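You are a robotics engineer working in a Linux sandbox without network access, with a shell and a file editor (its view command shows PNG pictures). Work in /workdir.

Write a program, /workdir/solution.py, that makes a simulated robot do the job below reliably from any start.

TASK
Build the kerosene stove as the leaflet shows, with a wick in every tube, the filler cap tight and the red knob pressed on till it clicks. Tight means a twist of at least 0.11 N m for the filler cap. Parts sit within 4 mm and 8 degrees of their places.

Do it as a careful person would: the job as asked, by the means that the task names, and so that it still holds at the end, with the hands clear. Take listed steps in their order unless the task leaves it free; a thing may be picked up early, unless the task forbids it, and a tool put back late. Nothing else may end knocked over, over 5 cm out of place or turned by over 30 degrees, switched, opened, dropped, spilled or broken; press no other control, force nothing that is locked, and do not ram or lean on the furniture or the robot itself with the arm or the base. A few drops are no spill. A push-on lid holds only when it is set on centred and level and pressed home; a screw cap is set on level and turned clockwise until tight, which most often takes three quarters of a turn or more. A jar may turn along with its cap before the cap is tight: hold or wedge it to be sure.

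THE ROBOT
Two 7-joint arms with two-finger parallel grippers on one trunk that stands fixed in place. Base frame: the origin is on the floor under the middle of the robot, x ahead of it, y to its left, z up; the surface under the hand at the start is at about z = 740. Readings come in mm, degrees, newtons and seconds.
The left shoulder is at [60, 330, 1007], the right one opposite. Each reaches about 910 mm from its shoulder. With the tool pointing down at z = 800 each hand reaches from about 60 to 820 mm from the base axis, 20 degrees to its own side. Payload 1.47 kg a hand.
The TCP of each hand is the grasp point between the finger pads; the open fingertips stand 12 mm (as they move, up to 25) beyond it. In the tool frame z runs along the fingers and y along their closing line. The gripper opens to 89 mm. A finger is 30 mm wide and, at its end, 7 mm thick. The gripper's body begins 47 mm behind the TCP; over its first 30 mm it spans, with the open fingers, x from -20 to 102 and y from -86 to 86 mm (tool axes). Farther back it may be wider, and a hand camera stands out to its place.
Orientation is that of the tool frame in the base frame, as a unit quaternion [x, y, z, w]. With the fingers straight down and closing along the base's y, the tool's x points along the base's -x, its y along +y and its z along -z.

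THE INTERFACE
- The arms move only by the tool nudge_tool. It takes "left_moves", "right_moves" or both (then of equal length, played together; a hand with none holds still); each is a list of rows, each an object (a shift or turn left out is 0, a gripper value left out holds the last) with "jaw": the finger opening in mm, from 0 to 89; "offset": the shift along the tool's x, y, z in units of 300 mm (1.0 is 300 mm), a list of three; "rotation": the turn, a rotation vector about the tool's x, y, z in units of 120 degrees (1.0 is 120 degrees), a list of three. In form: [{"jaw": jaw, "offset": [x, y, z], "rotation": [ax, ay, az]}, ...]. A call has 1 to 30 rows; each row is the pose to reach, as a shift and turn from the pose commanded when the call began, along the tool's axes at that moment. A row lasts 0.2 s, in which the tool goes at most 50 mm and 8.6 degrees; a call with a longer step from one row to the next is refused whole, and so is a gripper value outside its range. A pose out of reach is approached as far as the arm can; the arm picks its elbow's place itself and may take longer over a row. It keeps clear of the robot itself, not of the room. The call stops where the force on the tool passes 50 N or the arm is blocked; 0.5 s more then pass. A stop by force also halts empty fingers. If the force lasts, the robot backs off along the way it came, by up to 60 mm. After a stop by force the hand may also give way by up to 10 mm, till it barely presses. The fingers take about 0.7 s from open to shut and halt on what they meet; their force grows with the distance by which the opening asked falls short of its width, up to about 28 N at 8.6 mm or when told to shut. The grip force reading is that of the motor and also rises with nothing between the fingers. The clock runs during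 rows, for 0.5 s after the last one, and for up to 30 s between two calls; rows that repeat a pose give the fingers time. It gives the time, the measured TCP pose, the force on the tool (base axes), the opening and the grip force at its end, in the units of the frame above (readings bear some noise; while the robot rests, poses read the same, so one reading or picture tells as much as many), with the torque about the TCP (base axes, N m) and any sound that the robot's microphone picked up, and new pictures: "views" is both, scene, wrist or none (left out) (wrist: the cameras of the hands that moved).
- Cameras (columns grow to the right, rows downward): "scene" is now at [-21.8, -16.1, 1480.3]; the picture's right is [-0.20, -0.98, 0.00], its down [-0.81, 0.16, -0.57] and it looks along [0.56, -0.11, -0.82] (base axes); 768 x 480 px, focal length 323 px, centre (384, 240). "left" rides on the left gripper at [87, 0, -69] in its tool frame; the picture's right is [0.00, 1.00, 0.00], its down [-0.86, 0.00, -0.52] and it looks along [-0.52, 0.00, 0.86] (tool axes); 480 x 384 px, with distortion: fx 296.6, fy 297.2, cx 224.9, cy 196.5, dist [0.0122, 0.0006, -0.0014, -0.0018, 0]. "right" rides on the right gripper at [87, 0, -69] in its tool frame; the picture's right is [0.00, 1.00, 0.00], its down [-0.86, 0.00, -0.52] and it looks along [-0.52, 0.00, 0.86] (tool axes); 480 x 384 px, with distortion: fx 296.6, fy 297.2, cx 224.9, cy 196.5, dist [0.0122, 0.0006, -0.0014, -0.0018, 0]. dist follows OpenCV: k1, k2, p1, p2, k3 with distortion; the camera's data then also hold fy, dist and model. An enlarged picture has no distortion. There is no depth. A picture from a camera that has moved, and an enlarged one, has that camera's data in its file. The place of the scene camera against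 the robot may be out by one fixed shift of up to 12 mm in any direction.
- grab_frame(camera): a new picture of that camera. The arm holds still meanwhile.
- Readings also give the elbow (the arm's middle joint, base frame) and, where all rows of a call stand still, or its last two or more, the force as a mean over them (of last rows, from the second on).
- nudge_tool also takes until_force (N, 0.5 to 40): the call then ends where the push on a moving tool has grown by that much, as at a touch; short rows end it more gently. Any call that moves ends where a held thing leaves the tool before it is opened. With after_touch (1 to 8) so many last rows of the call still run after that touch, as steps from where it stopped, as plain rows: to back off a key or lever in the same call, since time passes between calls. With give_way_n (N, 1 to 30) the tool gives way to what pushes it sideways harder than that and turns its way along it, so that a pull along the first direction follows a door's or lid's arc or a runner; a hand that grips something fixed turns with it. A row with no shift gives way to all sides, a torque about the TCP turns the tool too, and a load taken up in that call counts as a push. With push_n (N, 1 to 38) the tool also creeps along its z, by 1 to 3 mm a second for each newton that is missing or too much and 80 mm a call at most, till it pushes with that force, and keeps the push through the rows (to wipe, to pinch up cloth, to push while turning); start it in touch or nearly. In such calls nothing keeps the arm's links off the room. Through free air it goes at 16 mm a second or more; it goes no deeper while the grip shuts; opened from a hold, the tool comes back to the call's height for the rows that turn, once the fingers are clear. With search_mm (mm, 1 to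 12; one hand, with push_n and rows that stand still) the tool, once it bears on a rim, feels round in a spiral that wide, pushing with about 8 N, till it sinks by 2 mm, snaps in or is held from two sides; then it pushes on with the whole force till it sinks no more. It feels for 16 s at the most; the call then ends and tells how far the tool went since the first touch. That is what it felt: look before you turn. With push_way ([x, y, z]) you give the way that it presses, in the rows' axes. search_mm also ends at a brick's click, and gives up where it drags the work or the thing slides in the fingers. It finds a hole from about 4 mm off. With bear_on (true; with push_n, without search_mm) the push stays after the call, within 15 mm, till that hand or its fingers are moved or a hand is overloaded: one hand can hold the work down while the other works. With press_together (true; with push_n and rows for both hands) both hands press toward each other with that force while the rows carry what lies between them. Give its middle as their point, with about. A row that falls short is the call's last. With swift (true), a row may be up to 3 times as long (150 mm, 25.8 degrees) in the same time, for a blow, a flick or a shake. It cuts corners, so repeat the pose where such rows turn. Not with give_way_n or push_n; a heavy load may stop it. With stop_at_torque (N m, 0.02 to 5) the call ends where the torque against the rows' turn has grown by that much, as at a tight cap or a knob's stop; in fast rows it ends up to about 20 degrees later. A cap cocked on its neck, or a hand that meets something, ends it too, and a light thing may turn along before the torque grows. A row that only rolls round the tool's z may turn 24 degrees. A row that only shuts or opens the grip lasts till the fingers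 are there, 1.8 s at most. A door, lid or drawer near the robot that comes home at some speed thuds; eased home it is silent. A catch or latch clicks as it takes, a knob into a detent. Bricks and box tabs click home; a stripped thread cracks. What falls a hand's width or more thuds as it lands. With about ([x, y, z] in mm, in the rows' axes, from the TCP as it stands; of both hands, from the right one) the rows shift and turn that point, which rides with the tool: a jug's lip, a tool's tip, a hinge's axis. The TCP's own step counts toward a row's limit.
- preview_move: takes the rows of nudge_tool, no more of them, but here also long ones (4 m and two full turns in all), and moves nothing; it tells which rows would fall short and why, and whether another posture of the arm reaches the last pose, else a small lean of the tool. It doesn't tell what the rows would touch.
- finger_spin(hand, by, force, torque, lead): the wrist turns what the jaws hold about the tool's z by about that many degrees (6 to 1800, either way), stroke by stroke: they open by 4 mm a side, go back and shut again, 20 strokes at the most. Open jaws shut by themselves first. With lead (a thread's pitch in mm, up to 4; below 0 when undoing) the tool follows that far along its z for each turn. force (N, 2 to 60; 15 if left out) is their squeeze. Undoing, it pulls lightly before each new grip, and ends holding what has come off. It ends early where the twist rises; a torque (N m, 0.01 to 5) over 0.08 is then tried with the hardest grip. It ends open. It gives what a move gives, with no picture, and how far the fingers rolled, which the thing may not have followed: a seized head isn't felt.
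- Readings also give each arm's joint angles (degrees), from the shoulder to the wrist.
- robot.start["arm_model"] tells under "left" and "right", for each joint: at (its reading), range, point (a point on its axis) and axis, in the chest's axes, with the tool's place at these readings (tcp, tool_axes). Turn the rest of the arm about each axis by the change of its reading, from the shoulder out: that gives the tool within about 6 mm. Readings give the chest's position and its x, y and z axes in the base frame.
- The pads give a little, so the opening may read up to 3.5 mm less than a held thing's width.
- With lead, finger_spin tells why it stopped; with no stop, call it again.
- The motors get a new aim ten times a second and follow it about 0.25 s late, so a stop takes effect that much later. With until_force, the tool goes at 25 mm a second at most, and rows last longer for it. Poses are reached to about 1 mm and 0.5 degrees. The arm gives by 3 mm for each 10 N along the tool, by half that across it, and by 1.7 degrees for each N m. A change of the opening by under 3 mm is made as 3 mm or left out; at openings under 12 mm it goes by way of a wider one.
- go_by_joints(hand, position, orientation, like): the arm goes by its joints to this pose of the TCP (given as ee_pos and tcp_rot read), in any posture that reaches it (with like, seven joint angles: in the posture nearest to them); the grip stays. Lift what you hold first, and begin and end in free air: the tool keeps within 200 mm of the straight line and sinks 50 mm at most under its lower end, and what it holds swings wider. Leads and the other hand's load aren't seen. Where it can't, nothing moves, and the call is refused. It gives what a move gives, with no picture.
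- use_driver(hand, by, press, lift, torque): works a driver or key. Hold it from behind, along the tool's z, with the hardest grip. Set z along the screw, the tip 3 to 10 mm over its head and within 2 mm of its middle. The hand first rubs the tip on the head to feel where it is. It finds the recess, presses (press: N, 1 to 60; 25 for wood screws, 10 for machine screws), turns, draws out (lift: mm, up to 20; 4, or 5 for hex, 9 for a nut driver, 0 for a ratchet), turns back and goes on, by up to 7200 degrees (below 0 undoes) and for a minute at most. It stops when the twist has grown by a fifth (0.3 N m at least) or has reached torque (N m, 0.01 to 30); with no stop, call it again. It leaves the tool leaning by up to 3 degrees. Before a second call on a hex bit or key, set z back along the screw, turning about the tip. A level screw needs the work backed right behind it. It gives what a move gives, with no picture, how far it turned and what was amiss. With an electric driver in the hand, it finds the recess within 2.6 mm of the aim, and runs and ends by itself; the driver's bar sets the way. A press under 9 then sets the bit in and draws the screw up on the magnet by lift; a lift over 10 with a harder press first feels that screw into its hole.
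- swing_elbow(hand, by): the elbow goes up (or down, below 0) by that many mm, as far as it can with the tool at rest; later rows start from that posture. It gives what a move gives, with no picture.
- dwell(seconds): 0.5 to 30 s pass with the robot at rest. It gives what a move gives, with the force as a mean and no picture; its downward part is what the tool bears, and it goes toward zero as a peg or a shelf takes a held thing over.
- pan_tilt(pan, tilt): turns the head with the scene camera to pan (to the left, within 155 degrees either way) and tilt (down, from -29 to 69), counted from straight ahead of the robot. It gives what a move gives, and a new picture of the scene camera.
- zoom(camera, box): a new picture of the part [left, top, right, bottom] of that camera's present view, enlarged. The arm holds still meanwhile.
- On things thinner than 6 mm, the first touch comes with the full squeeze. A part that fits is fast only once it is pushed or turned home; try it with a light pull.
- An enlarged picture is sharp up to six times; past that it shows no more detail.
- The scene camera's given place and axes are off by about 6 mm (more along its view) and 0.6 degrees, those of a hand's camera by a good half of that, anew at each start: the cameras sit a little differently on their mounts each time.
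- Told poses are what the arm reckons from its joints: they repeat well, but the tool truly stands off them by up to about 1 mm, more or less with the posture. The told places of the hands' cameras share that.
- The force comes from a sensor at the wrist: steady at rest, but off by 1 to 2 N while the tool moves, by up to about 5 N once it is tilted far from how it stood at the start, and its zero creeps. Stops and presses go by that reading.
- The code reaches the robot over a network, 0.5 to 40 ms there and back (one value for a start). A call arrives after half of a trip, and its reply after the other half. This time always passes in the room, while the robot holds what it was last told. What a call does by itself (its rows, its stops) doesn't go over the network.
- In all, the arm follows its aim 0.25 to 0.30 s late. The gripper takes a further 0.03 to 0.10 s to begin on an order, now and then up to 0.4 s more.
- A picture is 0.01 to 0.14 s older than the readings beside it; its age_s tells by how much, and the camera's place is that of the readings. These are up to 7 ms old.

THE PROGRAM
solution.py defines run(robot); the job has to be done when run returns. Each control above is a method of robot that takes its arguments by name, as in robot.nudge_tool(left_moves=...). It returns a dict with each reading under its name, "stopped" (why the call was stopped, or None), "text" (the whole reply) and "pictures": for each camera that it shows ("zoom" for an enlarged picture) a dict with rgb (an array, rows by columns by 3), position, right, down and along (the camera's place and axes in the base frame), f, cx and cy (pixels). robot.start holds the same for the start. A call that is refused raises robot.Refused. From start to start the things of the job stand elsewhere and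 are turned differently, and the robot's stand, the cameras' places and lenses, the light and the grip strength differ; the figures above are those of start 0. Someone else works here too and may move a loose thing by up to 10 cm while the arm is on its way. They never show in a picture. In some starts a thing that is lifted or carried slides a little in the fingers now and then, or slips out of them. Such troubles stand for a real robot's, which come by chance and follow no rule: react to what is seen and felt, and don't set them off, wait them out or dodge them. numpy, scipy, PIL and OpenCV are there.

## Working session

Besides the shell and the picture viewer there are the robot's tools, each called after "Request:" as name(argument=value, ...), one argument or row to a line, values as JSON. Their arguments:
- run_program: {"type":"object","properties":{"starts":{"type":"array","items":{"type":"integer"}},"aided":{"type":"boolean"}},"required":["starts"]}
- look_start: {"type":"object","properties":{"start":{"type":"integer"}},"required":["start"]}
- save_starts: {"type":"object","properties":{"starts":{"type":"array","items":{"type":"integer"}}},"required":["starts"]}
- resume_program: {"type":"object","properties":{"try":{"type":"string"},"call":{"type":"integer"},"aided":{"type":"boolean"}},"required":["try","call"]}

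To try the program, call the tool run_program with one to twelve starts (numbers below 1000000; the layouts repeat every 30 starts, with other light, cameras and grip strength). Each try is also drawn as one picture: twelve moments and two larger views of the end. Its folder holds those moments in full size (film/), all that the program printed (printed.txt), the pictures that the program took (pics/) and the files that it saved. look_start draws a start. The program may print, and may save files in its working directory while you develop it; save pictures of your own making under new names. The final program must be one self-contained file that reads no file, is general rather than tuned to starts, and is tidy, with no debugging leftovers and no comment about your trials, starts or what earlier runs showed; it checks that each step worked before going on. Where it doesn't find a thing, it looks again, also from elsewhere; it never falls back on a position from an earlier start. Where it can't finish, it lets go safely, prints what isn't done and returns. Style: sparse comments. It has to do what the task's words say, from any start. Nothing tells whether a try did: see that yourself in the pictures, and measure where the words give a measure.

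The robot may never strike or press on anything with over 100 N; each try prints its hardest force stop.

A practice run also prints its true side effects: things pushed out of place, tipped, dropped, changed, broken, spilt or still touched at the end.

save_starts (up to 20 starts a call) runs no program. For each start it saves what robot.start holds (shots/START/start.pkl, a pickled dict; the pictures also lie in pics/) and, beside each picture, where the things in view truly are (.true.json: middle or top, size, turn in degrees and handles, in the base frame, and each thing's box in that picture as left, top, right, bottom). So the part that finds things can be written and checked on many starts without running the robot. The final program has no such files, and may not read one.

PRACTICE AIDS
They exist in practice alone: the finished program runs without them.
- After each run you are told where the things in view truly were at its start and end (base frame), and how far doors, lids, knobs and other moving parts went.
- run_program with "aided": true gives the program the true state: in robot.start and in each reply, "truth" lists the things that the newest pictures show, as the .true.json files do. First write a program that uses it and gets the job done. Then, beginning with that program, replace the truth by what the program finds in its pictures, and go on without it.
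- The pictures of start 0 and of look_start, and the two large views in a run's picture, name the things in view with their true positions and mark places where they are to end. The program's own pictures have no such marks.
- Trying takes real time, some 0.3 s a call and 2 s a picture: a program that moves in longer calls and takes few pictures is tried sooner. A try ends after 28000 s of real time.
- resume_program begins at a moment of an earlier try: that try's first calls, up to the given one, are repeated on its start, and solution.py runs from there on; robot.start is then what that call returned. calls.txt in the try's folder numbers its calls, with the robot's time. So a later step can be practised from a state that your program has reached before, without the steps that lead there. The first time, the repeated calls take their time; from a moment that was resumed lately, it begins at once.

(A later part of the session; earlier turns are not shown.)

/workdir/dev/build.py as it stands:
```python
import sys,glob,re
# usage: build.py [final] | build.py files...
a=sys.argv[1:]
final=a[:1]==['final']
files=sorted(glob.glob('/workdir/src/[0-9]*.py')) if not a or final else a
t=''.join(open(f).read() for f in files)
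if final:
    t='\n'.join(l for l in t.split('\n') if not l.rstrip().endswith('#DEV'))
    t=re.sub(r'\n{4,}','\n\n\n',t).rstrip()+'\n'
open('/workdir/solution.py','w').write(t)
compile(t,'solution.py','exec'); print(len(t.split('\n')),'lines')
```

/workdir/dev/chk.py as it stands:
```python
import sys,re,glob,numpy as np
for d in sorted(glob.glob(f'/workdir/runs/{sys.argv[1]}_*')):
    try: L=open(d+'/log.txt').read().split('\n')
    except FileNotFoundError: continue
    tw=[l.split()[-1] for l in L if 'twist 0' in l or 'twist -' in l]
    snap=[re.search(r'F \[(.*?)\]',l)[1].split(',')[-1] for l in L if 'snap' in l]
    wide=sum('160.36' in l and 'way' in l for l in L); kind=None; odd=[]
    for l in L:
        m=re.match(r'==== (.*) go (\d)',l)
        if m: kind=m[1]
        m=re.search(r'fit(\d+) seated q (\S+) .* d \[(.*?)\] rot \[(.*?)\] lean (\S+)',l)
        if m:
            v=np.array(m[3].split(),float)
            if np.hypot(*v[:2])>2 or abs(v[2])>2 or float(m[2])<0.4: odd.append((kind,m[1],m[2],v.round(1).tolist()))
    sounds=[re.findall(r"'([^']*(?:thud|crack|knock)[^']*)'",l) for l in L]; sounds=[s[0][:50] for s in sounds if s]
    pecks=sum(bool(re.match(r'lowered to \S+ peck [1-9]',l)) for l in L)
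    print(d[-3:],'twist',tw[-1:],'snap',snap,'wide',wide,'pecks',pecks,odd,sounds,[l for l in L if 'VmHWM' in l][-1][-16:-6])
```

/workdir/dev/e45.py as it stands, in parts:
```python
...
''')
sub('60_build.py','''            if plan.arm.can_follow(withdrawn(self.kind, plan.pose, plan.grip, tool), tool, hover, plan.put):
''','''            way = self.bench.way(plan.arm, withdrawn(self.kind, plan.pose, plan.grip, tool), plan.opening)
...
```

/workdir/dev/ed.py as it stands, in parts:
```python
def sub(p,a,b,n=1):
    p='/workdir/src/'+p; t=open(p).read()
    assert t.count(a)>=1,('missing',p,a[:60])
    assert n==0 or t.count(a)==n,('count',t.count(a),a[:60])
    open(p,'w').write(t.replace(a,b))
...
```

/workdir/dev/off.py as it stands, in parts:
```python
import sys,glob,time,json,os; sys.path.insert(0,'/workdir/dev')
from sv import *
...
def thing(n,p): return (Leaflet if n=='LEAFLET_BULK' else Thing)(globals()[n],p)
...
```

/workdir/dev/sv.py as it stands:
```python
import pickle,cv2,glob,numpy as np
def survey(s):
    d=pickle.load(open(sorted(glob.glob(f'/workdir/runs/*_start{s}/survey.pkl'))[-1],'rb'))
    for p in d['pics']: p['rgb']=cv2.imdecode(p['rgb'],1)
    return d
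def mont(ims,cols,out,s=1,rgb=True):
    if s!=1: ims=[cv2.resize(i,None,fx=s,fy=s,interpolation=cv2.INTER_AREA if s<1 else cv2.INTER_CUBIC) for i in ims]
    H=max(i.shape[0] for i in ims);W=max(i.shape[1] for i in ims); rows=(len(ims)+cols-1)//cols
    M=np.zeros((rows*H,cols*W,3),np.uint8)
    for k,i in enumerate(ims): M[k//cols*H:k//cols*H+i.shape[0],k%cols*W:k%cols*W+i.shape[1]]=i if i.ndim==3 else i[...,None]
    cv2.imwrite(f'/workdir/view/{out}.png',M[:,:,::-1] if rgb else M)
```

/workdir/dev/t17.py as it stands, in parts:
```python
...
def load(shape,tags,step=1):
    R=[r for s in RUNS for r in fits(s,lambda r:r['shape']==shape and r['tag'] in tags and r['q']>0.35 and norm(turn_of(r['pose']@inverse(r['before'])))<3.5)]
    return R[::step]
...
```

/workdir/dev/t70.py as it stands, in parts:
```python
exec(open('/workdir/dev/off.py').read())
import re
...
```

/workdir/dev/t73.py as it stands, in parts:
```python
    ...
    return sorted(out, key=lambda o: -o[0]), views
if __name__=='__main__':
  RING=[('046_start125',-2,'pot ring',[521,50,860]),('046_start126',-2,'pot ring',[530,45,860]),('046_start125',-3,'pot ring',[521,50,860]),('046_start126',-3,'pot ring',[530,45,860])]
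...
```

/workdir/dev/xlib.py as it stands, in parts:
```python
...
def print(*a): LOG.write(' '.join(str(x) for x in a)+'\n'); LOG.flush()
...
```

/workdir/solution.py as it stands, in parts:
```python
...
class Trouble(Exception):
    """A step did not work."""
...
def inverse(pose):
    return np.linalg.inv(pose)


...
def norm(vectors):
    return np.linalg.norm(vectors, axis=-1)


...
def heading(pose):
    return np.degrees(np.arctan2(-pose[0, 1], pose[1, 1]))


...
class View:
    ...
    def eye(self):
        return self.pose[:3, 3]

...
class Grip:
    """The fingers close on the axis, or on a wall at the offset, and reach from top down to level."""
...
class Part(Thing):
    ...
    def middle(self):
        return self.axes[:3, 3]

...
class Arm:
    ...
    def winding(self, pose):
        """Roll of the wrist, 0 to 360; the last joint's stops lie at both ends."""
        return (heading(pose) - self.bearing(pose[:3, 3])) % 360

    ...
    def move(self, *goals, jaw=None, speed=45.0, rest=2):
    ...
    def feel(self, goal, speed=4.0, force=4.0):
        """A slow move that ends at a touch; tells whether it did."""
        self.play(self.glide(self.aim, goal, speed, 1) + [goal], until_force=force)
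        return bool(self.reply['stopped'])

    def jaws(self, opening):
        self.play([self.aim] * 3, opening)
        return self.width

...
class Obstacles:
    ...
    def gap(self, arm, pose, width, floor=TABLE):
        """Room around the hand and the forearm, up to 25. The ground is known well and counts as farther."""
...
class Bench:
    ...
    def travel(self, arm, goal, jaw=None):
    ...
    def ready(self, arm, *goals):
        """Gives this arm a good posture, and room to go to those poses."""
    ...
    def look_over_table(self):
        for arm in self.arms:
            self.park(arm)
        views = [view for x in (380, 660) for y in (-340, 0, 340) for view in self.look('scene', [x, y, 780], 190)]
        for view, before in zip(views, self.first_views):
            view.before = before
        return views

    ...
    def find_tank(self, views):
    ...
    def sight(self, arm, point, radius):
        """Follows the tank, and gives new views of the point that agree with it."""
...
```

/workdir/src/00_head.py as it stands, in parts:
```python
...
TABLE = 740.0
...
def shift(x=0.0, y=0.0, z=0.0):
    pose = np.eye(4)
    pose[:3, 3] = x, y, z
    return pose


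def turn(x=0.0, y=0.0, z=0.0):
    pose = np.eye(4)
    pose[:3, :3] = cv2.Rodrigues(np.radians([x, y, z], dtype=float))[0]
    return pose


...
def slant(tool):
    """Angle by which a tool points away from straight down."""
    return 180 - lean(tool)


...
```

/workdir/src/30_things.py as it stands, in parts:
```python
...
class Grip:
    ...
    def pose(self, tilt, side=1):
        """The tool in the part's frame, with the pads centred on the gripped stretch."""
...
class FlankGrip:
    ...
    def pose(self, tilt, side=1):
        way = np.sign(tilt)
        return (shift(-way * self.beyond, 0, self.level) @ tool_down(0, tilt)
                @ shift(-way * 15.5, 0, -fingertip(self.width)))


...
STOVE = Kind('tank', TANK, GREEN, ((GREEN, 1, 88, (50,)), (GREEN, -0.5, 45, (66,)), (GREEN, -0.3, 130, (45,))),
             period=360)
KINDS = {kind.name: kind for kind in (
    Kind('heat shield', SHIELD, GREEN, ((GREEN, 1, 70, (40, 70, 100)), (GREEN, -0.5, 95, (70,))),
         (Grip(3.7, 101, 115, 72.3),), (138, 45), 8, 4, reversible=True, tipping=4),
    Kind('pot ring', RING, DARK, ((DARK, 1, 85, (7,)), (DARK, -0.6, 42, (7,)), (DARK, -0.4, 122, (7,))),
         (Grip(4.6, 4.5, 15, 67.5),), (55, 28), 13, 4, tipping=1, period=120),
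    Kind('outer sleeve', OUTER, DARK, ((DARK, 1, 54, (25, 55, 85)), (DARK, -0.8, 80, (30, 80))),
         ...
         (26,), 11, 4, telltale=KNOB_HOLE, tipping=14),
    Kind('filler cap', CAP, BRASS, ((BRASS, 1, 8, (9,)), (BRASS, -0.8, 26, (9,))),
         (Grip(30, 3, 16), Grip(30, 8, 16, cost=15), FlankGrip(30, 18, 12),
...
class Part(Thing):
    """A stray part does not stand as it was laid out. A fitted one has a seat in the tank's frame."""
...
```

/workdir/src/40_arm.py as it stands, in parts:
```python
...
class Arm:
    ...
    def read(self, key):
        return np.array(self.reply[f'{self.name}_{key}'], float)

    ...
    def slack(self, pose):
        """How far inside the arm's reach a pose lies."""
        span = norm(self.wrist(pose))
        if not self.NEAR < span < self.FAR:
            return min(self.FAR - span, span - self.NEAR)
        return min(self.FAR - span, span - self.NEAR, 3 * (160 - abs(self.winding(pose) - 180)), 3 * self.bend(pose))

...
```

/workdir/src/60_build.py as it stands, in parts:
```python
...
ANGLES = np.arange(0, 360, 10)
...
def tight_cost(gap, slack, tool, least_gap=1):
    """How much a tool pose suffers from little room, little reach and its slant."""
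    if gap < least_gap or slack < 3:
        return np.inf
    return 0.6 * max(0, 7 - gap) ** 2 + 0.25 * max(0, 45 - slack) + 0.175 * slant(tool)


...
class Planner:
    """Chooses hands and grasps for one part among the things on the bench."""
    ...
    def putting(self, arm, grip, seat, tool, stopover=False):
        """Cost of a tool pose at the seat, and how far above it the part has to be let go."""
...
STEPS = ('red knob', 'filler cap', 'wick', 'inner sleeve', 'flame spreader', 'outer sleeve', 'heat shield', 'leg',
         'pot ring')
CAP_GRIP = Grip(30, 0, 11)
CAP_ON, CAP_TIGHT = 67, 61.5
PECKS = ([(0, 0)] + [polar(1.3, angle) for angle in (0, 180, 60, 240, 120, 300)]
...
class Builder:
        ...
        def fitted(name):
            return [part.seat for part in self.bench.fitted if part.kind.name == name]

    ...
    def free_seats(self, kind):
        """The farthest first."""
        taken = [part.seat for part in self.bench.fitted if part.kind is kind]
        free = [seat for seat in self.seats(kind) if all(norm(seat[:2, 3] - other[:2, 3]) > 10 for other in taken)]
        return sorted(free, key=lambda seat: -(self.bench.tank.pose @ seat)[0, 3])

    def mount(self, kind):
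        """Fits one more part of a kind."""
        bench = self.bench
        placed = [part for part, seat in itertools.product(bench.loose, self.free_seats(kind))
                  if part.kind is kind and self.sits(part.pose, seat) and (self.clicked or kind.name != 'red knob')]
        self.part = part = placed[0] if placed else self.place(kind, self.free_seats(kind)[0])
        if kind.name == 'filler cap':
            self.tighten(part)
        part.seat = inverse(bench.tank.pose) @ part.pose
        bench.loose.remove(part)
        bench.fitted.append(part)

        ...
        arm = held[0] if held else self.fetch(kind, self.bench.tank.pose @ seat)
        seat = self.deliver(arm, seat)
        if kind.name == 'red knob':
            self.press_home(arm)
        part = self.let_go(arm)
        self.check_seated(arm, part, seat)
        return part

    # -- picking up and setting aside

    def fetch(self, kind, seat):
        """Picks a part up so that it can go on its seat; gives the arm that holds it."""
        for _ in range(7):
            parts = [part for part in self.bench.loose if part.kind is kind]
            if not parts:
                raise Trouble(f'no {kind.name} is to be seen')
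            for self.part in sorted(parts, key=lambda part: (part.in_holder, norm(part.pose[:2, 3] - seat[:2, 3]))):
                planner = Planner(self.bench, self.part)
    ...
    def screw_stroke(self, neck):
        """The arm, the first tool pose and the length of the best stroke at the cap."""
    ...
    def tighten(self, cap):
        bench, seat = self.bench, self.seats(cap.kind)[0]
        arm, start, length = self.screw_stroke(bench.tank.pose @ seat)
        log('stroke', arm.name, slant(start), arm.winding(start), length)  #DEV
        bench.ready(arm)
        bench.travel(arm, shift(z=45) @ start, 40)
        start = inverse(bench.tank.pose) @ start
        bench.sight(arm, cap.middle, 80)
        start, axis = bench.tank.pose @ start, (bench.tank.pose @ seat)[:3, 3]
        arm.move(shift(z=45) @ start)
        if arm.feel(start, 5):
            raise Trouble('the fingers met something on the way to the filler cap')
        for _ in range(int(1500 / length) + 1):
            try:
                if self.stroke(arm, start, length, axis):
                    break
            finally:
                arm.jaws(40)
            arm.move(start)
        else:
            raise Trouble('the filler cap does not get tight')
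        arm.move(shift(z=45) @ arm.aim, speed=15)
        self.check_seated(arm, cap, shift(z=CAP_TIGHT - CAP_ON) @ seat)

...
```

```bash
cd /workdir; python3 - <<'E'
import json,glob
for s in range(30):
    fs=glob.glob(f'/workdir/shots/{s}/pics/*scene*.true.json')
    T=json.load(open(fs[0]))
    T=T if isinstance(T,list) else T.get('things',T)
    t=[t for t in T if 'tank' in str(t.get('name'))][0]
    if s==0: print(t)
    v=[x for k,x in t.items() if k not in('name','box','size','size_mm')]
    print(s,v[:3],end='; ')
E
cat > dev/t80.py <<'E'
import sys; sys.path.insert(0,'/workdir/dev')
exec(open('/workdir/dev/off.py').read())
log=lambda *a:None
class R:
    start=pickle.load(open('/workdir/shots/9/start.pkl','rb'))
    Refused=KeyError
def feasible(x,y,h):
    B=Builder(R()); b=B.bench
    for a in b.arms: a.aim=a.home
    b.tank=Part(STOVE,shift(x,y,TABLE)@turn(z=h)); out={}
    for name in STEPS:
        kind=KINDS[name]; worst=0
        while B.free_seats(kind):
            seat=B.free_seats(kind)[0]; part=Part(kind,b.tank.pose@seat); B.part=part
            P=Planner(b,part); goal=b.tank.pose@seat; best=np.inf
            for grip in kind.grips[:2]:
                if not isinstance(grip,Grip): continue
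                for tilt in grip.tilts:
                    for side in ((1,-1) if grip.offset else (1,)):
                        for arm in b.arms:
                            for a in ANGLES[::2]:
                                tool=goal@turn(z=a)@grip.pose(tilt,side)
                                if arm.slack(tool)>13 and 0.175*slant(tool)<best: best=min(best,P.putting(arm,grip,goal,tool)[0])
            worst=max(worst,best)
            if name=='filler cap':
                try: arm,st,ln=B.screw_stroke(goal); out['stroke']=f'{ln}/{slant(st):.0f}'
                except Trouble: out['stroke']=0
            part.seat=seat; b.fitted.append(part)
        out[name[:6]]=round(worst) if worst<1e9 else 'X'
    return out
if __name__=='__main__':
    for x,y,h in eval(sys.argv[1]): print(x,y,h,feasible(x,y,h),flush=True)
E
(python3 dev/t80.py "[(x,y,h) for x,y,h in [(723,12,-90),(745,0,-90),(769,-16,-90),(800,0,-90),(823,0,-90),(720,0,0),(720,0,90),(720,0,180),(720,0,-120)]]" > /tmp/a.txt & python3 dev/t80.py "[(x,y,h) for x,y,h in [(300,0,-90),(320,60,90),(320,-60,180),(320,0,0),(680,0,-120),(680,0,0),(700,-90,-90),(700,130,-90),(760,130,0)]]" > /tmp/b.txt; wait; cat /tmp/a.txt /tmp/b.txt)
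```

```text
{'name': 'stove tank', 'centre': [442.0, -39.0, 790.0], 'size': [224.0, 224.0, 101.0], 'yaw': 176.0, 'tilt': 0, 'foot_top_z': [740.0, 841.0], 'box': [314, 213, 403, 297]}
0 [[442.0, -39.0, 790.0], 176.0, 0]; 1 [[476.0, 62.0, 790.0], -81.0, 0]; 2 [[528.0, 72.0, 790.0], -96.0, 0]; 3 [[485.0, 11.0, 790.0], -91.0, 0]; 4 [[549.0, -61.0, 790.0], -91.0, 0]; 5 [[520.0, -51.0, 790.0], -93.0, 0]; 6 [[473.0, -38.0, 790.0], 83.0, 0]; 7 [[499.0, 51.0, 790.0], 7.0, 0]; 8 [[516.0, 54.0, 790.0], 178.0, 0]; 9 [[723.0, 12.0, 790.0], -90.0, 0]; 10 [[436.0, -30.0, 790.0], -5.0, 0]; 11 [[618.0, 128.0, 790.0], 0.0, 0]; 12 [[615.0, 10.0, 790.0], -90.0, 0]; 13 [[520.0, 13.0, 790.0], -82.0, 0]; 14 [[419.0, 50.0, 790.0], -94.0, 0]; 15 [[402.0, 70.0, 790.0], -87.0, 0]; 16 [[615.0, -90.0, 790.0], -90.0, 0]; 17 [[570.0, 58.0, 790.0], -180.0, 0]; 18 [[458.0, 74.0, 790.0], -92.0, 0]; 19 [[531.0, 7.0, 790.0], 15.0, 0]; 20 [[410.0, 67.0, 790.0], -90.0, 0]; 21 [[468.0, -29.0, 790.0], -90.0, 0]; 22 [[526.0, 48.0, 790.0], -83.0, 0]; 23 [[505.0, 125.0, 790.0], -90.0, 0]; 24 [[486.0, -95.0, 790.0], -100.0, 0]; 25 [[484.0, 18.0, 790.0], -7.0, 0]; 26 [[427.0, -27.0, 790.0], -89.0, 0]; 27 [[535.0, 65.0, 790.0], -97.0, 0]; 28 [[519.0, -40.0, 790.0], -89.0, 0]; 29 [[515.0, -40.0, 790.0], -90.0, 0]; 723 12 -90 {'red kn': 2, 'stroke': '20/31', 'filler': 7, 'wick': 8, 'inner ': 4, 'flame ': 4, 'outer ': 15, 'heat s': 20, 'leg': 16, 'pot ri': 4}
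745 0 -90 {'red kn': 4, 'stroke': 0, 'filler': 9, 'wick': 10, 'inner ': 5, 'flame ': 5, 'outer ': 16, 'heat s': 21, 'leg': 18, 'pot ri': 5}
769 -16 -90 {'red kn': 4, 'stroke': 0, 'filler': 15, 'wick': 16, 'inner ': 5, 'flame ': 5, 'outer ': 17, 'heat s': 22, 'leg': 21, 'pot ri': 5}
800 0 -90 {'red kn': 5, 'stroke': 0, 'filler': 'X', 'wick': 25, 'inner ': 7, 'flame ': 8, 'outer ': 19, 'heat s': 24, 'leg': 'X', 'pot ri': 7}
823 0 -90 {'red kn': 8, 'stroke': 0, 'filler': 'X', 'wick': 'X', 'inner ': 10, 'flame ': 9, 'outer ': 20, 'heat s': 25, 'leg': 'X', 'pot ri': 8}
720 0 0 {'red kn': 10, 'stroke': '150/12', 'filler': 0, 'wick': 8, 'inner ': 4, 'flame ': 4, 'outer ': 15, 'heat s': 20, 'leg': 9, 'pot ri': 4}
720 0 90 {'red kn': 2, 'stroke': '150/12', 'filler': 0, 'wick': 8, 'inner ': 4, 'flame ': 4, 'outer ': 16, 'heat s': 20, 'leg': 14, 'pot ri': 4}
720 0 180 {'red kn': 0, 'stroke': '40/31', 'filler': 4, 'wick': 8, 'inner ': 4, 'flame ': 4, 'outer ': 15, 'heat s': 20, 'leg': 19, 'pot ri': 4}
720 0 -120 {'red kn': 0, 'stroke': 0, 'filler': 10, 'wick': 9, 'inner ': 4, 'flame ': 4, 'outer ': 15, 'heat s': 20, 'leg': 9, 'pot ri': 4}
300 0 -90 {'red kn': 0, 'stroke': '150/12', 'filler': 0, 'wick': 3, 'inner ': 0, 'flame ': 0, 'outer ': 11, 'heat s': 19, 'leg': 0, 'pot ri': 0}
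320 60 90 {'red kn': 0, 'stroke': '150/12', 'filler': 0, 'wick': 3, 'inner ': 0, 'flame ': 0, 'outer ': 11, 'heat s': 19, 'leg': 0, 'pot ri': 0}
320 -60 180 {'red kn': 0, 'stroke': '150/12', 'filler': 0, 'wick': 6, 'inner ': 0, 'flame ': 0, 'outer ': 11, 'heat s': 19, 'leg': 0, 'pot ri': 0}
320 0 0 {'red kn': 0, 'stroke': '150/12', 'filler': 0, 'wick': 6, 'inner ': 0, 'flame ': 0, 'outer ': 11, 'heat s': 19, 'leg': 0, 'pot ri': 0}
680 0 -120 {'red kn': 0, 'stroke': '40/31', 'filler': 5, 'wick': 6, 'inner ': 2, 'flame ': 2, 'outer ': 15, 'heat s': 20, 'leg': 8, 'pot ri': 2}
680 0 0 {'red kn': 5, 'stroke': '150/12', 'filler': 0, 'wick': 7, 'inner ': 2, 'flame ': 2, 'outer ': 15, 'heat s': 20, 'leg': 8, 'pot ri': 2}
700 -90 -90 {'red kn': 0, 'stroke': '60/31', 'filler': 5, 'wick': 8, 'inner ': 2, 'flame ': 2, 'outer ': 13, 'heat s': 19, 'leg': 7, 'pot ri': 0}
700 130 -90 {'red kn': 2, 'stroke': '50/31', 'filler': 4, 'wick': 6, 'inner ': 1, 'flame ': 2, 'outer ': 12, 'heat s': 19, 'leg': 5, 'pot ri': 0}
760 130 0 {'red kn': 9, 'stroke': '140/12', 'filler': 0, 'wick': 9, 'inner ': 4, 'flame ': 4, 'outer ': 15, 'heat s': 20, 'leg': 14, 'pot ri': 4}
```

```bash
cd /workdir; cat dev/p_resume.py; cat dev/ed.py; cat src/05_dev.py | head -30; sed -n 52,100p runs/053_start279/calls.txt | tr '\n' ';'
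```

```text
_run = run
def run(robot):
    start = robot.nudge_tool(left_moves=[{}] * 2, right_moves=[{}] * 2, views='both')
    class R:
        def __getattr__(self, k): return start if k == 'start' else getattr(robot, k)
    _run(R())
def sub(p,a,b,n=1):
    p='/workdir/src/'+p; t=open(p).read()
    assert t.count(a)>=1,('missing',p,a[:60])
    assert n==0 or t.count(a)==n,('count',t.count(a),a[:60])
    open(p,'w').write(t.replace(a,b))
def between(p,a,b,new):
    p='/workdir/src/'+p; t=open(p).read()
    i=t.index(a); j=t.index(b,i+1) if b else len(t)
    open(p,'w').write(t[:i]+new+t[j:])
import os  #DEV
VIEWS = [0]  #DEV
def note_view(view, picture):  #DEV
    VIEWS[0] += 1; view.number = VIEWS[0]  #DEV
    dump('view', (view.number, view.camera.name, view.hands, view.links))  #DEV
def dump(tag, data):  #DEV
    if LOG:  #DEV
        with open('dump.pkl', 'ab') as f: pickle.dump((tag, data), f)  #DEV
def note_bench(bench, views, tag='bench'):  #DEV
    dump(tag, dict(views=[v.number for v in views], cameras={n: (c.error, c.white) for n, c in bench.cameras.items()}, tank=bench.tank.pose, boards=bench.boards,  #DEV
                   **{g: [(t.kind.name, t.pose, t.seat) if isinstance(t, Part) else ('leaflet' if t.shape is LEAFLET_BULK else 'holder', t.pose, None) for t in getattr(bench, g)] for g in ('loose', 'fitted', 'fixtures')}))  #DEV
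def name_of(shape): return next((n for n, s in globals().items() if s is shape and n.isupper()), None)  #DEV
FITS = [0]  #DEV
def note_fit(tag, fit, before):  #DEV
    FITS[0] += 1; q = fit.quality(); ims = []  #DEV
    d = fit.pose @ inverse(before)  #DEV
    each = [(o.view.camera.name[0], int(o.count), round(float(o.support(np.zeros((1, 6)), 1.5)[0] / (o.count + 5)), 2)) for o in fit.outlines()]  #DEV
    log(f'  fit{FITS[0]} {tag} q {q:.2f}', each, 'at', fit.pose[:3, 3], 'd', fit.pose[:3, 3] - before[:3, 3], 'rot', turn_of(d).round(1), 'lean %.1f' % lean(fit.pose), 'sd', fit.spread[:5])  #DEV
    if tag != 'tank': dump('fit', dict(n=FITS[0], tag=tag, shape=name_of(fit.shape), start=fit.start, before=before, pose=fit.pose, axes=fit.axes, doubt=fit.doubt, q=q, views=[(v.number, v.pose, v.play) for v in fit.views], others=[(name_of(o.shape), o.pose) for o in fit.others]))  #DEV
    if tag == 'tank' and q > 0.55: return  #DEV
    for o in fit.outlines(5.0):  #DEV
        im = ((o.view.rgb / 255) ** 0.75 * 255).astype(np.uint8)[..., ::-1].copy()  #DEV
        for p in o.pixels: cv2.circle(im, tuple(np.round(p).astype(int).tolist()), 1, (255, 0, 255), -1)  #DEV
        ims.append(cv2.resize(im, None, fx=384 / im.shape[0], fy=384 / im.shape[0], interpolation=cv2.INTER_AREA))  #DEV
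    if ims: cv2.imwrite(f'fit{FITS[0]:03d}_{tag}.jpg', np.hstack(ims), [cv2.IMWRITE_JPEG_QUALITY, 80])  #DEV
52 74.8 s zoom;53 74.8 s zoom;54 75.0 s preview_move;55 78.3 s nudge_tool;56 78.4 s zoom;57 78.5 s preview_move;58 84.4 s nudge_tool;59 86.8 s nudge_tool;60 88.3 s go_by_joints;61 104.8 s preview_move;62 109.8 s nudge_tool;63 114.0 s nudge_tool;64 114.0 s zoom;65 114.2 s preview_move;66 119.5 s nudge_tool;67 120.7 s nudge_tool;68 120.7 s zoom;69 120.9 s preview_move;70 126.7 s nudge_tool;71 126.7 s zoom;72 126.8 s preview_move;73 130.7 s nudge_tool;74 132.0 s swing_elbow;75 132.0 s zoom;76 139.9 s preview_move;77 145.1 s nudge_tool;78 149.0 s nudge_tool;79 149.1 s zoom;80 149.2 s preview_move;81 154.2 s nudge_tool;82 154.2 s zoom;83 154.4 s preview_move;84 159.4 s nudge_tool;85 159.4 s zoom;86 159.5 s preview_move;87 163.7 s nudge_tool;88 165.2 s go_by_joints;89 165.3 s zoom;90 178.0 s preview_move;91 178.0 s preview_move;92 178.2 s preview_move;93 183.3 s nudge_tool;94 186.8 s nudge_tool;95 186.9 s zoom;96 186.9 s zoom;97 188.5 s nudge_tool;98 189.7 s nudge_tool;99 192.6 s nudge_tool;100 194.2 s nudge_tool;
```

```bash
cd /workdir; sed -n 100,135p runs/053_start279/calls.txt | tr '\n' ';'; echo; ls runs/053_start279/pics | grep png | sed -n 25,60p | tr '\n' ' '; python3 - <<'E'
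import cv2,numpy as np,glob
fs=sorted(glob.glob('/workdir/runs/053_start279/pics/*zoom.png'),key=lambda s:int(s.split('/')[-1].split('_')[0]))
ims=[]
for f in fs[26:50]:
    im=cv2.resize(cv2.imread(f),(256,180),interpolation=cv2.INTER_AREA); cv2.putText(im,f.split('/')[-1][:3],(3,16),0,.6,(0,255,255),2); ims.append(im)
cv2.imwrite('/workdir/view/a.jpg',np.vstack([np.hstack(ims[i:i+6]) for i in range(0,24,6)]))
E
```

```text
100 194.2 s nudge_tool;101 195.7 s nudge_tool;102 195.9 s preview_move;103 200.4 s nudge_tool;104 203.0 s nudge_tool;105 204.6 s nudge_tool;106 206.0 s nudge_tool;107 208.1 s nudge_tool;108 209.1 s preview_move;109 209.2 s preview_move;110 209.2 s preview_move;111 216.2 s nudge_tool;112 217.7 s nudge_tool;113 219.4 s swing_elbow;114 219.4 s zoom;115 219.4 s zoom;116 222.8 s nudge_tool;117 222.9 s preview_move;118 227.7 s nudge_tool;119 229.2 s swing_elbow;120 229.2 s zoom;121 229.2 s zoom;122 229.3 s zoom;123 229.3 s zoom;124 229.3 s zoom;125 229.4 s zoom;126 231.1 s zoom;127 231.1 s zoom;128 231.2 s zoom;129 231.2 s zoom;130 231.2 s zoom;131 231.3 s zoom;132 231.6 s preview_move;133 236.8 s nudge_tool;134 240.5 s nudge_tool;135 240.5 s zoom;
059_zoom.png 063_zoom.png 064_zoom.png 067_zoom.png 078_zoom.png 083_zoom.png 086_zoom.png 091_zoom.png 097_zoom.png 100_zoom.png 104_zoom.png 108_zoom.png 115_zoom.png 116_zoom.png 137_zoom.png 138_zoom.png 144_zoom.png 145_zoom.png 146_zoom.png 147_zoom.png 148_zoom.png 149_zoom.png 150_zoom.png 151_zoom.png 152_zoom.png 153_zoom.png 154_zoom.png 155_zoom.png 160_zoom.png 163_zoom.png 166_zoom.png 172_zoom.png 179_zoom.png 180_zoom.png 190_zoom.png 191_zoom.png 
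```

View /workdir/view/a.jpg

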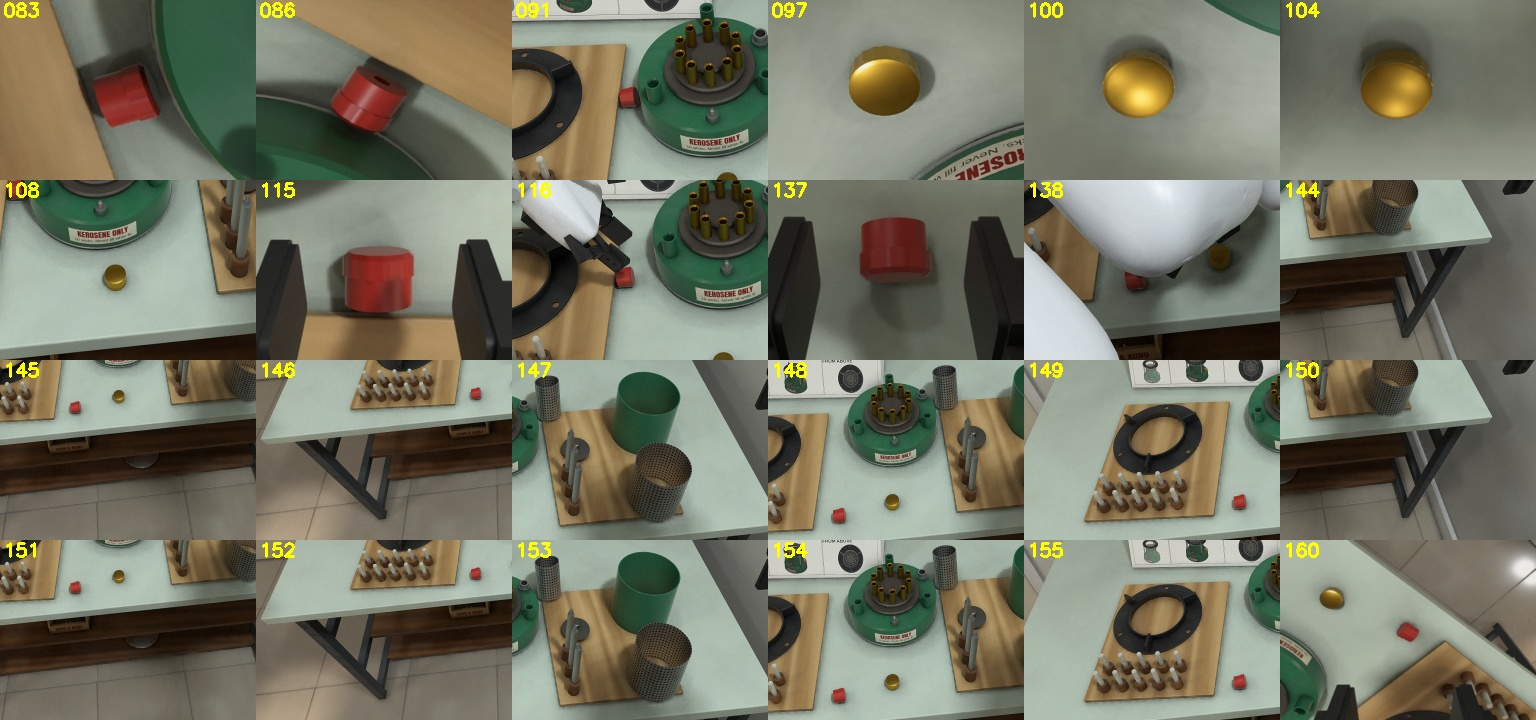

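```bash
cd /workdir; cp -r src src_bak_1740; python3 - <<'E'
import sys
sys.path.insert(0,'/workdir/dev')
from ed import *
sub('60_build.py','''CAP_GRIP = Grip(30, 0, 11)
''','''CAP_GRIP, SOCKET_GRIP = Grip(30, 0, 11), Grip(21.8, 12, 30)
HANDY, TOO_FAR = 675, 732
''')
sub('60_build.py','''        bench = self.bench
        placed = [part for part, seat''','''        bench = self.bench
        if bench.tank.pose[0, 3] > (TOO_FAR if self.failures < 3 else HANDY + 15):
            self.draw_near()
        placed = [part for part, seat''')
sub('60_build.py','''    # -- picking up and setting aside
''','''    # -- the tank

    def reach_to_tank(self, arm, tool, opening):
        """Lowers the open fingers to a pose at the tank; gives that pose as it is seen from above."""
        bench, grasp = self.bench, inverse(self.bench.tank.pose) @ tool
        bench.travel(arm, shift(z=45) @ tool, opening)
        bench.sight(arm, tool[:3, 3], 80)
        tool = bench.tank.pose @ grasp
        arm.move(shift(z=45) @ tool)
        if arm.feel(tool, 5):
            raise Trouble('the fingers met something on the way to the tank')
        return tool

    def pulls(self, others):
        """Cost, arm, grasp at a leg socket and shift of the ways to draw the tank toward the robot."""
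        bench, pose = self.bench, self.bench.tank.pose
        points, obstacles = np.vstack([bench.boards] + [thing.cloud for thing in others])[:, :2], bench.obstacles()

        def crowding(way):
            room = min(norm(points - pose[:2, 3] - s * way).min(initial=130) for s in (0.25, 0.5, 0.75, 1))
            return 0.1 * norm(way) - min(room, STOVE.radius + 10)

        step = shift(*min((np.array([HANDY - pose[0, 3], y]) for y in range(-60, 61, 10)), key=crowding))
        for arm, seat, angle, tilt in itertools.product(bench.arms, self.free_seats(KINDS['leg']), ANGLES,
                                                        SOCKET_GRIP.tilts):
            tool = pose @ seat @ turn(z=angle) @ SOCKET_GRIP.pose(tilt)
            slack = min(arm.slack(place @ tool) for place in (np.eye(4), shift(z=45), step))
            if slack > 13:
                cost = tight_cost(obstacles.gap(arm, tool, SOCKET_GRIP.width + 16), slack, tool, 3)
                yield cost + 0.1 * tool[0, 3] + 0.02 * abs(arm.winding(tool) - 180), arm, tool, step

    def draw_near(self):
        """Pulls the tank back into easy reach, if the hands are free and find a hold."""
        bench, opening, before = self.bench, SOCKET_GRIP.width + 16, self.bench.tank.pose
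        riders = [part for part in bench.loose if norm(part.middle[:2] - before[:2, 3]) < STOVE.radius]
        cost, arm, tool, step = min(self.pulls([thing for thing in bench.loose + bench.fixtures if thing not in riders]),
                                    key=lambda pull: pull[0], default=[np.inf] * 4)
        if cost == np.inf or any(arm.load for arm in bench.arms):
            return
        log('draw near', arm.name, cost, slant(tool), arm.winding(tool), tool[:3, 3], step[:2, 3])  #DEV
        bench.ready(arm, tool, step @ tool)
        tool = self.reach_to_tank(arm, tool, opening)
        if abs(arm.jaws(0) - SOCKET_GRIP.width) < 2.7:
            arm.feel(step @ arm.aim, 4, 25)
        bench.tank.pose = shift(*(arm.pose - tool)[:2, 3]) @ bench.tank.pose
        arm.jaws(opening)
        arm.move(shift(z=45) @ arm.aim, speed=15)
        bench.find_tank(bench.look_over_table())
        for part in riders:
            part.pose = bench.tank.pose @ inverse(before) @ part.pose
        log('drawn to', bench.tank.pose[:3, 3], heading(bench.tank.pose))  #DEV
        if bench.tank.pose[0, 3] > TOO_FAR:
            raise Trouble('the tank does not come nearer')

    # -- picking up and setting aside
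''')
sub('60_build.py','''        bench.travel(arm, shift(z=45) @ start, 40)
        start = inverse(bench.tank.pose) @ start
        bench.sight(arm, cap.middle, 80)
        start, axis = bench.tank.pose @ start, (bench.tank.pose @ seat)[:3, 3]
        arm.move(shift(z=45) @ start)
        if arm.feel(start, 5):
            raise Trouble('the fingers met something on the way to the filler cap')
''','''        start = self.reach_to_tank(arm, start, 40)
        axis = (bench.tank.pose @ seat)[:3, 3]
''')
E
python3 dev/build.py src/*.py dev/p_resume.py; awk 'length>120 && !/DEV/' solution.py; python3 -c "import ast;ast.parse(open('solution.py').read())"
```

```text
2525 lines
        cost, arm, tool, step = min(self.pulls([thing for thing in bench.loose + bench.fixtures if thing not in riders]),
```

Request:
resume_program(
  try="053_start279",
  call=131,
)

```text
start 279: the program ran to its end; ended at 1396 s after 742 calls; force stops 0; side effects: none; picture: runs/054_start279/film.png
truly, at the start (base frame, mm): stove tank middle [723.0, 12.0, 790.0], turned -90.0 degrees; wick middle [552.0, 411.0, 776.0], turned -93.0 degrees; wick middle [550.0, 371.0, 776.0], turned -93.0 degrees; wick middle [547.0, 331.0, 776.0], turned -93.0 degrees; wick middle [545.0, 291.0, 776.0], turned -93.0 degrees; wick middle [543.0, 251.0, 776.0], turned -93.0 degrees; wick middle [594.0, 408.0, 776.0], turned -93.0 degrees; wick middle [592.0, 368.0, 776.0], turned -93.0 degrees; wick middle [589.0, 328.0, 776.0], turned -93.0 degrees; wick middle [587.0, 288.0, 776.0], turned -93.0 degrees; wick middle [584.0, 248.0, 776.0], turned -93.0 degrees; inner sleeve middle [855.0, -164.0, 788.0], turned -53.0 degrees; outer sleeve middle [563.0, -367.0, 799.0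], turned -161.0 degrees; heat shield middle [756.0, -390.0, 806.0], turned 25.0 degrees; flame spreader middle [712.0, -214.0, 762.0], turned 147.0 degrees; stove leg middle [550.0, -180.0, 818.0], turned -90.0 degrees
truly, at the end (base frame, mm): stove tank middle [683.0, 43.0, 790.0], turned -85.0 degrees; wick middle [639.0, 39.0, 838.0], turned -128.0 degrees; wick middle [650.0, 14.0, 838.0], turned -128.0 degrees; wick middle [673.0, 0.0, 838.0], turned -118.0 degrees; wick middle [700.0, 3.0, 838.0], turned -108.0 degrees; wick middle [720.0, 21.0, 838.0], turned -115.0 degrees; wick middle [645.0, 65.0, 838.0], turned -128.0 degrees; wick middle [665.0, 83.0, 838.0], turned -124.0 degrees; wick middle [692.0, 86.0, 838.0], turned -123.0 degrees; wick middle [716.0, 72.0, 838.0], turned -113.0 degrees; wick middle [727.0, 47.0, 838.0], turned -108.0 degrees; inner sleeve middle [683.0, 44.0, 853.0], turned -75.0 degrees; outer sleeve middle [683.0, 43.0, 853.0], turned -130.0 degrees; heat shield middle [682.0, 43.0, 852.0], turned 59.0 degrees; flame spreader middle [684.0, 44.0, 901.0], turned 142.0 degrees; stove leg middle [628.0, 121.0, 864.0], turned -62.0 degrees
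The stove is built.
```

```bash
cd /workdir; n=$(grep -n "draw near" runs/054_start279/log.txt | head -1 | cut -d: -f1); sed -n "$n,+32p" runs/054_start279/log.txt | cut -c1-230; python3 dev/chk.py 054; grep -n "^stroke" runs/054_start279/log.txt
```

```text
draw near left 74.04057697150233 11.999981949514165 182.62312092316188 [717.69  65.26 833.98] [-94.15  60.  ]
  way left at 1150 2 2 to [717.69  65.26 878.98]
   preview every row is in reach
    play28 t 383.9 l [716.6, 64.8, 877.8] y160 l12 F [-0.4, 0.1, -0.3] Tz 0.01 w 37.5 q [29, 44, -10, 71, 8, 53, -1] b53 e [-1.1 -0.5 -1.2] 
   settle [-1.1   0.79  0.98] [-0.01 -0.24  0.26]
    play3 t 385.1 l [717.7, 65.0, 879.5] y161 l12 F [-0.5, 0.0, -0.5] Tz 0.01 w 37.5 q [29, 44, -10, 71, 8, 52, -1] b53 e [ 0.  -0.3  0.5] 
  fit1 tank q 0.82 [('l', 538, 0.82)] at [769.01 -19.01 739.09] d [-0.14 -1.54 -0.91] rot [-0.   0.   0.1] lean 0.0 sd [0.26 0.31 0.21 0.   0.  ]
  fit2 tank q 0.73 [('s', 1068, 0.73)] at [770.53 -18.08 739.89] d [ 1.52  0.93 -0.11] rot [-0.   0.  -0.1] lean 0.0 sd [0.67 1.13 0.79 0.   0.  ]
    play5 t 387.1 l [717.9, 63.9, 879.4] y161 l12 F [-0.4, -0.2, -0.5] Tz 0.01 w 37.5 q [29, 44, -10, 71, 8, 52, -1] b53 e [0.5 0.3 0.4] 
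    play11 t 389.9 l [717.5, 63.7, 834.0] y161 l12 F [-0.6, 0.2, -0.3] Tz 0.0 w 37.5 q [29, 47, -10, 73, 8, 47, -1] b47 e [0.1 0.1 0. ] 
    play3 t 391.4 l [717.8, 64.8, 834.0] y161 l12 F [-0.1, 2.3, 0.0] Tz -0.06 w 20.5 q [29, 47, -10, 73, 8, 47, -1] b47 e [0.4 1.2 0. ] 
    play30 t 398.0 l [623.5, 121.1, 834.3] y161 l12 F [3.1, -2.3, -0.4] Tz 0.18 w 20.5 q [32, 26, -12, 108, 9, 33, -4] b33 e [ 0.2 -2.5  0.3] 
    play3 t 399.7 l [623.5, 121.1, 834.3] y161 l12 F [-0.5, -0.1, -0.3] Tz 0.01 w 37.3 q [32, 26, -12, 108, 9, 33, -4] b33 e [ 0.2 -2.5  0.3] 
    play7 t 401.7 l [623.2, 123.5, 878.9] y161 l12 F [-0.4, 0.0, -0.2] Tz 0.0 w 37.3 q [32, 22, -13, 106, 7, 39, -4] b39 e [-0.1 -0.1 -0.1] 
  way left at 1150 2 2 to [ 330.  370. 1150.]
   preview every row is in reach
    play28 t 408.0 l [329.2, 369.6, 1149.5] y-90 l0 F [-0.1, -0.2, -0.2] Tz 0.01 w 37.3 q [16, -38, -14, 118, -9, 98, 93] b82 e [-0.8 -0.4 -0.5] 
  find tank 0.7128645490157786 1334
drawn to [682.57  41.41 740.  ] -174.6360258933287
plan red knob cost 57.8 left slant 25 60 wind 119 255 open 43 level 25 stopover False cpu 30
  way left at 1150 2 2 to [529.32 102.99 816.73]
   preview every row is in reach
   preview every row is in reach
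  way left at 1150 2 2 to [529.32 102.99 816.73]
   preview every row is in reach
    play23 t 414.8 l [519.1, 116.0, 1149.7] y100 l24 F [-0.3, -0.2, 0.3] Tz -0.01 w 43.2 q [45, 16, -12, 68, -19, 104, -47] b64 e [-0.7  0.2 -0.3] 
    play14 t 418.2 l [528.8, 102.6, 816.5] y93 l25 F [-0.1, -0.2, 0.6] Tz 0.0 w 43.2 q [45, 26, -12, 109, -23, 53, -34] b46 e [-0.5 -0.4 -0.2] 
  fit3 refit q 0.65 [('l', 295, 0.67), ('s', 28, 0.5)] at [532.03 124.4  751.29] d [-0.66  0.4   0.62] rot [0.1 0.  0.1] lean 83.4 sd [0.45 0.48 0.32 0.26 0.29]
    play3 t 419.8 l [528.8, 102.6, 816.7] y93 l25 F [-0.2, -0.1, 0.6] Tz -0.01 w 43.2 q [45, 26, -12, 109, -23, 53, -34] b46 e [ 0.1 -0.7 -0.6] 
    play11 t 422.6 l [528.8, 103.1, 775.6] y93 l25 F [0.1, 0.0, 0.5] Tz 0.01 w 43.2 q [46, 31, -13, 110, -23, 48, -33] b41 e [ 0.1 -0.2 -0.6] 
    play3 t 424.1 l [528.8, 102.9, 776.6] y93 l25 F [-0.1, 0.3, 2.7] Tz 0.0 w 28.1 q [47, 31, -13, 110, -23, 48, -33] b42 e [ 0.1 -0.4  0.4] 
    play5 t 425.7 l [528.8, 103.2, 821.3] y93 l25 F [0.0, -0.2, 0.4] Tz 0.0 w 28.1 q [47, 26, -13, 109, -22, 54, -35] b46 e [ 0.1 -0.1  0.1] 
spin cost 14.4 rise 0.0 spin 205
279 twist ['0.220'] snap [' 16.2'] wide 1 pecks 1 [('wick', '50', '0.34', [-0.9, 1.4, 0.1]), ('wick', '78', '0.18', [-1.2, 1.2, 0.6])] [] t  265536 
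219:stroke right 30.999959712101713 241.86989809912058 40
```

View /workdir/runs/054_start279/film.png

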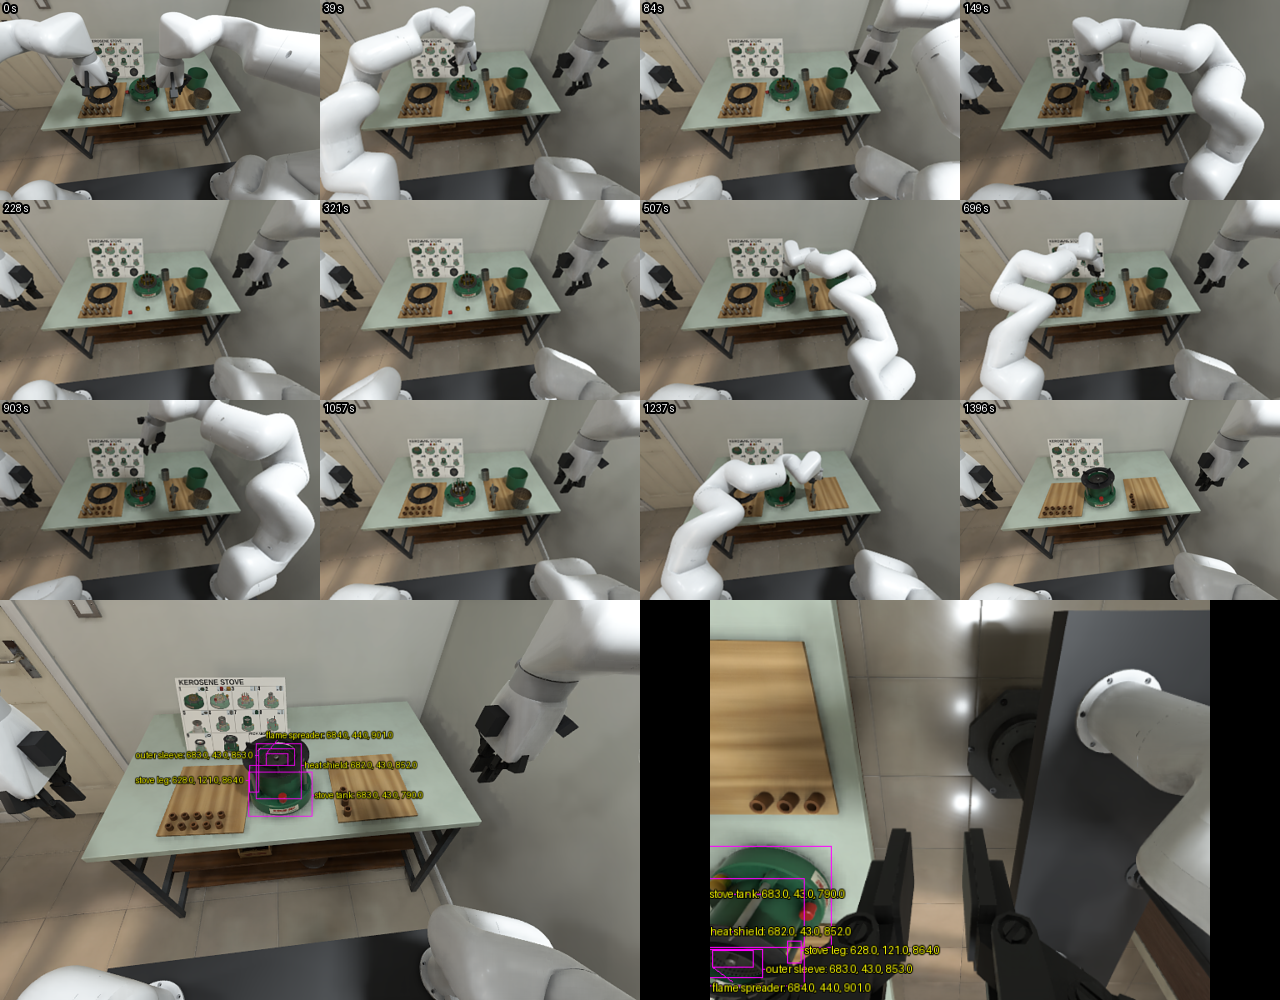

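```bash
cd /workdir; (python3 dev/t80.py "[(x,y,180) for x,y in [(700,10),(715,-30),(715,50),(723,12),(732,12),(732,-40),(732,70),(745,0),(755,10)]]" > /tmp/a.txt & python3 dev/t80.py "[(715,-90,180),(715,10,180),(718,128,-90),(700,60,-90),(690,0,-120),(700,0,-120),(690,0,-150),(710,0,-150),(730,0,-150)]" > /tmp/b.txt; wait; cat /tmp/a.txt /tmp/b.txt)
```

```text
700 10 180 {'red kn': 0, 'stroke': '50/31', 'filler': 4, 'wick': 7, 'inner ': 4, 'flame ': 4, 'outer ': 15, 'heat s': 20, 'leg': 13, 'pot ri': 2}
715 -30 180 {'red kn': 0, 'stroke': '40/22', 'filler': 4, 'wick': 8, 'inner ': 4, 'flame ': 4, 'outer ': 15, 'heat s': 20, 'leg': 15, 'pot ri': 3}
715 50 180 {'red kn': 0, 'stroke': '30/31', 'filler': 5, 'wick': 8, 'inner ': 4, 'flame ': 4, 'outer ': 15, 'heat s': 20, 'leg': 12, 'pot ri': 2}
723 12 180 {'red kn': 0, 'stroke': '30/31', 'filler': 4, 'wick': 8, 'inner ': 4, 'flame ': 4, 'outer ': 15, 'heat s': 20, 'leg': 18, 'pot ri': 4}
732 12 180 {'red kn': 0, 'stroke': '30/31', 'filler': 5, 'wick': 8, 'inner ': 4, 'flame ': 4, 'outer ': 16, 'heat s': 21, 'leg': 19, 'pot ri': 4}
732 -40 180 {'red kn': 0, 'stroke': '30/22', 'filler': 4, 'wick': 9, 'inner ': 4, 'flame ': 4, 'outer ': 15, 'heat s': 20, 'leg': 17, 'pot ri': 4}
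732 70 180 {'red kn': 0, 'stroke': '30/31', 'filler': 5, 'wick': 9, 'inner ': 4, 'flame ': 4, 'outer ': 15, 'heat s': 20, 'leg': 15, 'pot ri': 3}
745 0 180 {'red kn': 2, 'stroke': '20/31', 'filler': 5, 'wick': 8, 'inner ': 5, 'flame ': 5, 'outer ': 16, 'heat s': 21, 'leg': 22, 'pot ri': 5}
755 10 180 {'red kn': 2, 'stroke': '20/31', 'filler': 5, 'wick': 10, 'inner ': 5, 'flame ': 5, 'outer ': 16, 'heat s': 21, 'leg': 24, 'pot ri': 5}
715 -90 180 {'red kn': 0, 'stroke': '40/22', 'filler': 3, 'wick': 7, 'inner ': 2, 'flame ': 2, 'outer ': 14, 'heat s': 20, 'leg': 8, 'pot ri': 1}
715 10 180 {'red kn': 0, 'stroke': '40/31', 'filler': 4, 'wick': 8, 'inner ': 4, 'flame ': 4, 'outer ': 15, 'heat s': 20, 'leg': 17, 'pot ri': 4}
718 128 -90 {'red kn': 3, 'stroke': '40/31', 'filler': 4, 'wick': 8, 'inner ': 2, 'flame ': 2, 'outer ': 13, 'heat s': 19, 'leg': 6, 'pot ri': 0}
700 60 -90 {'red kn': 2, 'stroke': '40/31', 'filler': 4, 'wick': 8, 'inner ': 2, 'flame ': 2, 'outer ': 13, 'heat s': 20, 'leg': 7, 'pot ri': 0}
690 0 -120 {'red kn': 0, 'stroke': '40/31', 'filler': 7, 'wick': 8, 'inner ': 4, 'flame ': 4, 'outer ': 15, 'heat s': 20, 'leg': 8, 'pot ri': 2}
700 0 -120 {'red kn': 0, 'stroke': '30/31', 'filler': 7, 'wick': 8, 'inner ': 4, 'flame ': 4, 'outer ': 15, 'heat s': 20, 'leg': 8, 'pot ri': 3}
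690 0 -150 {'red kn': 0, 'stroke': '50/31', 'filler': 5, 'wick': 7, 'inner ': 4, 'flame ': 4, 'outer ': 15, 'heat s': 20, 'leg': 9, 'pot ri': 2}
710 0 -150 {'red kn': 0, 'stroke': '20/31', 'filler': 5, 'wick': 8, 'inner ': 4, 'flame ': 4, 'outer ': 15, 'heat s': 20, 'leg': 11, 'pot ri': 4}
730 0 -150 {'red kn': 0, 'stroke': '20/39', 'filler': 8, 'wick': 8, 'inner ': 4, 'flame ': 4, 'outer ': 16, 'heat s': 21, 'leg': 16, 'pot ri': 4}
```

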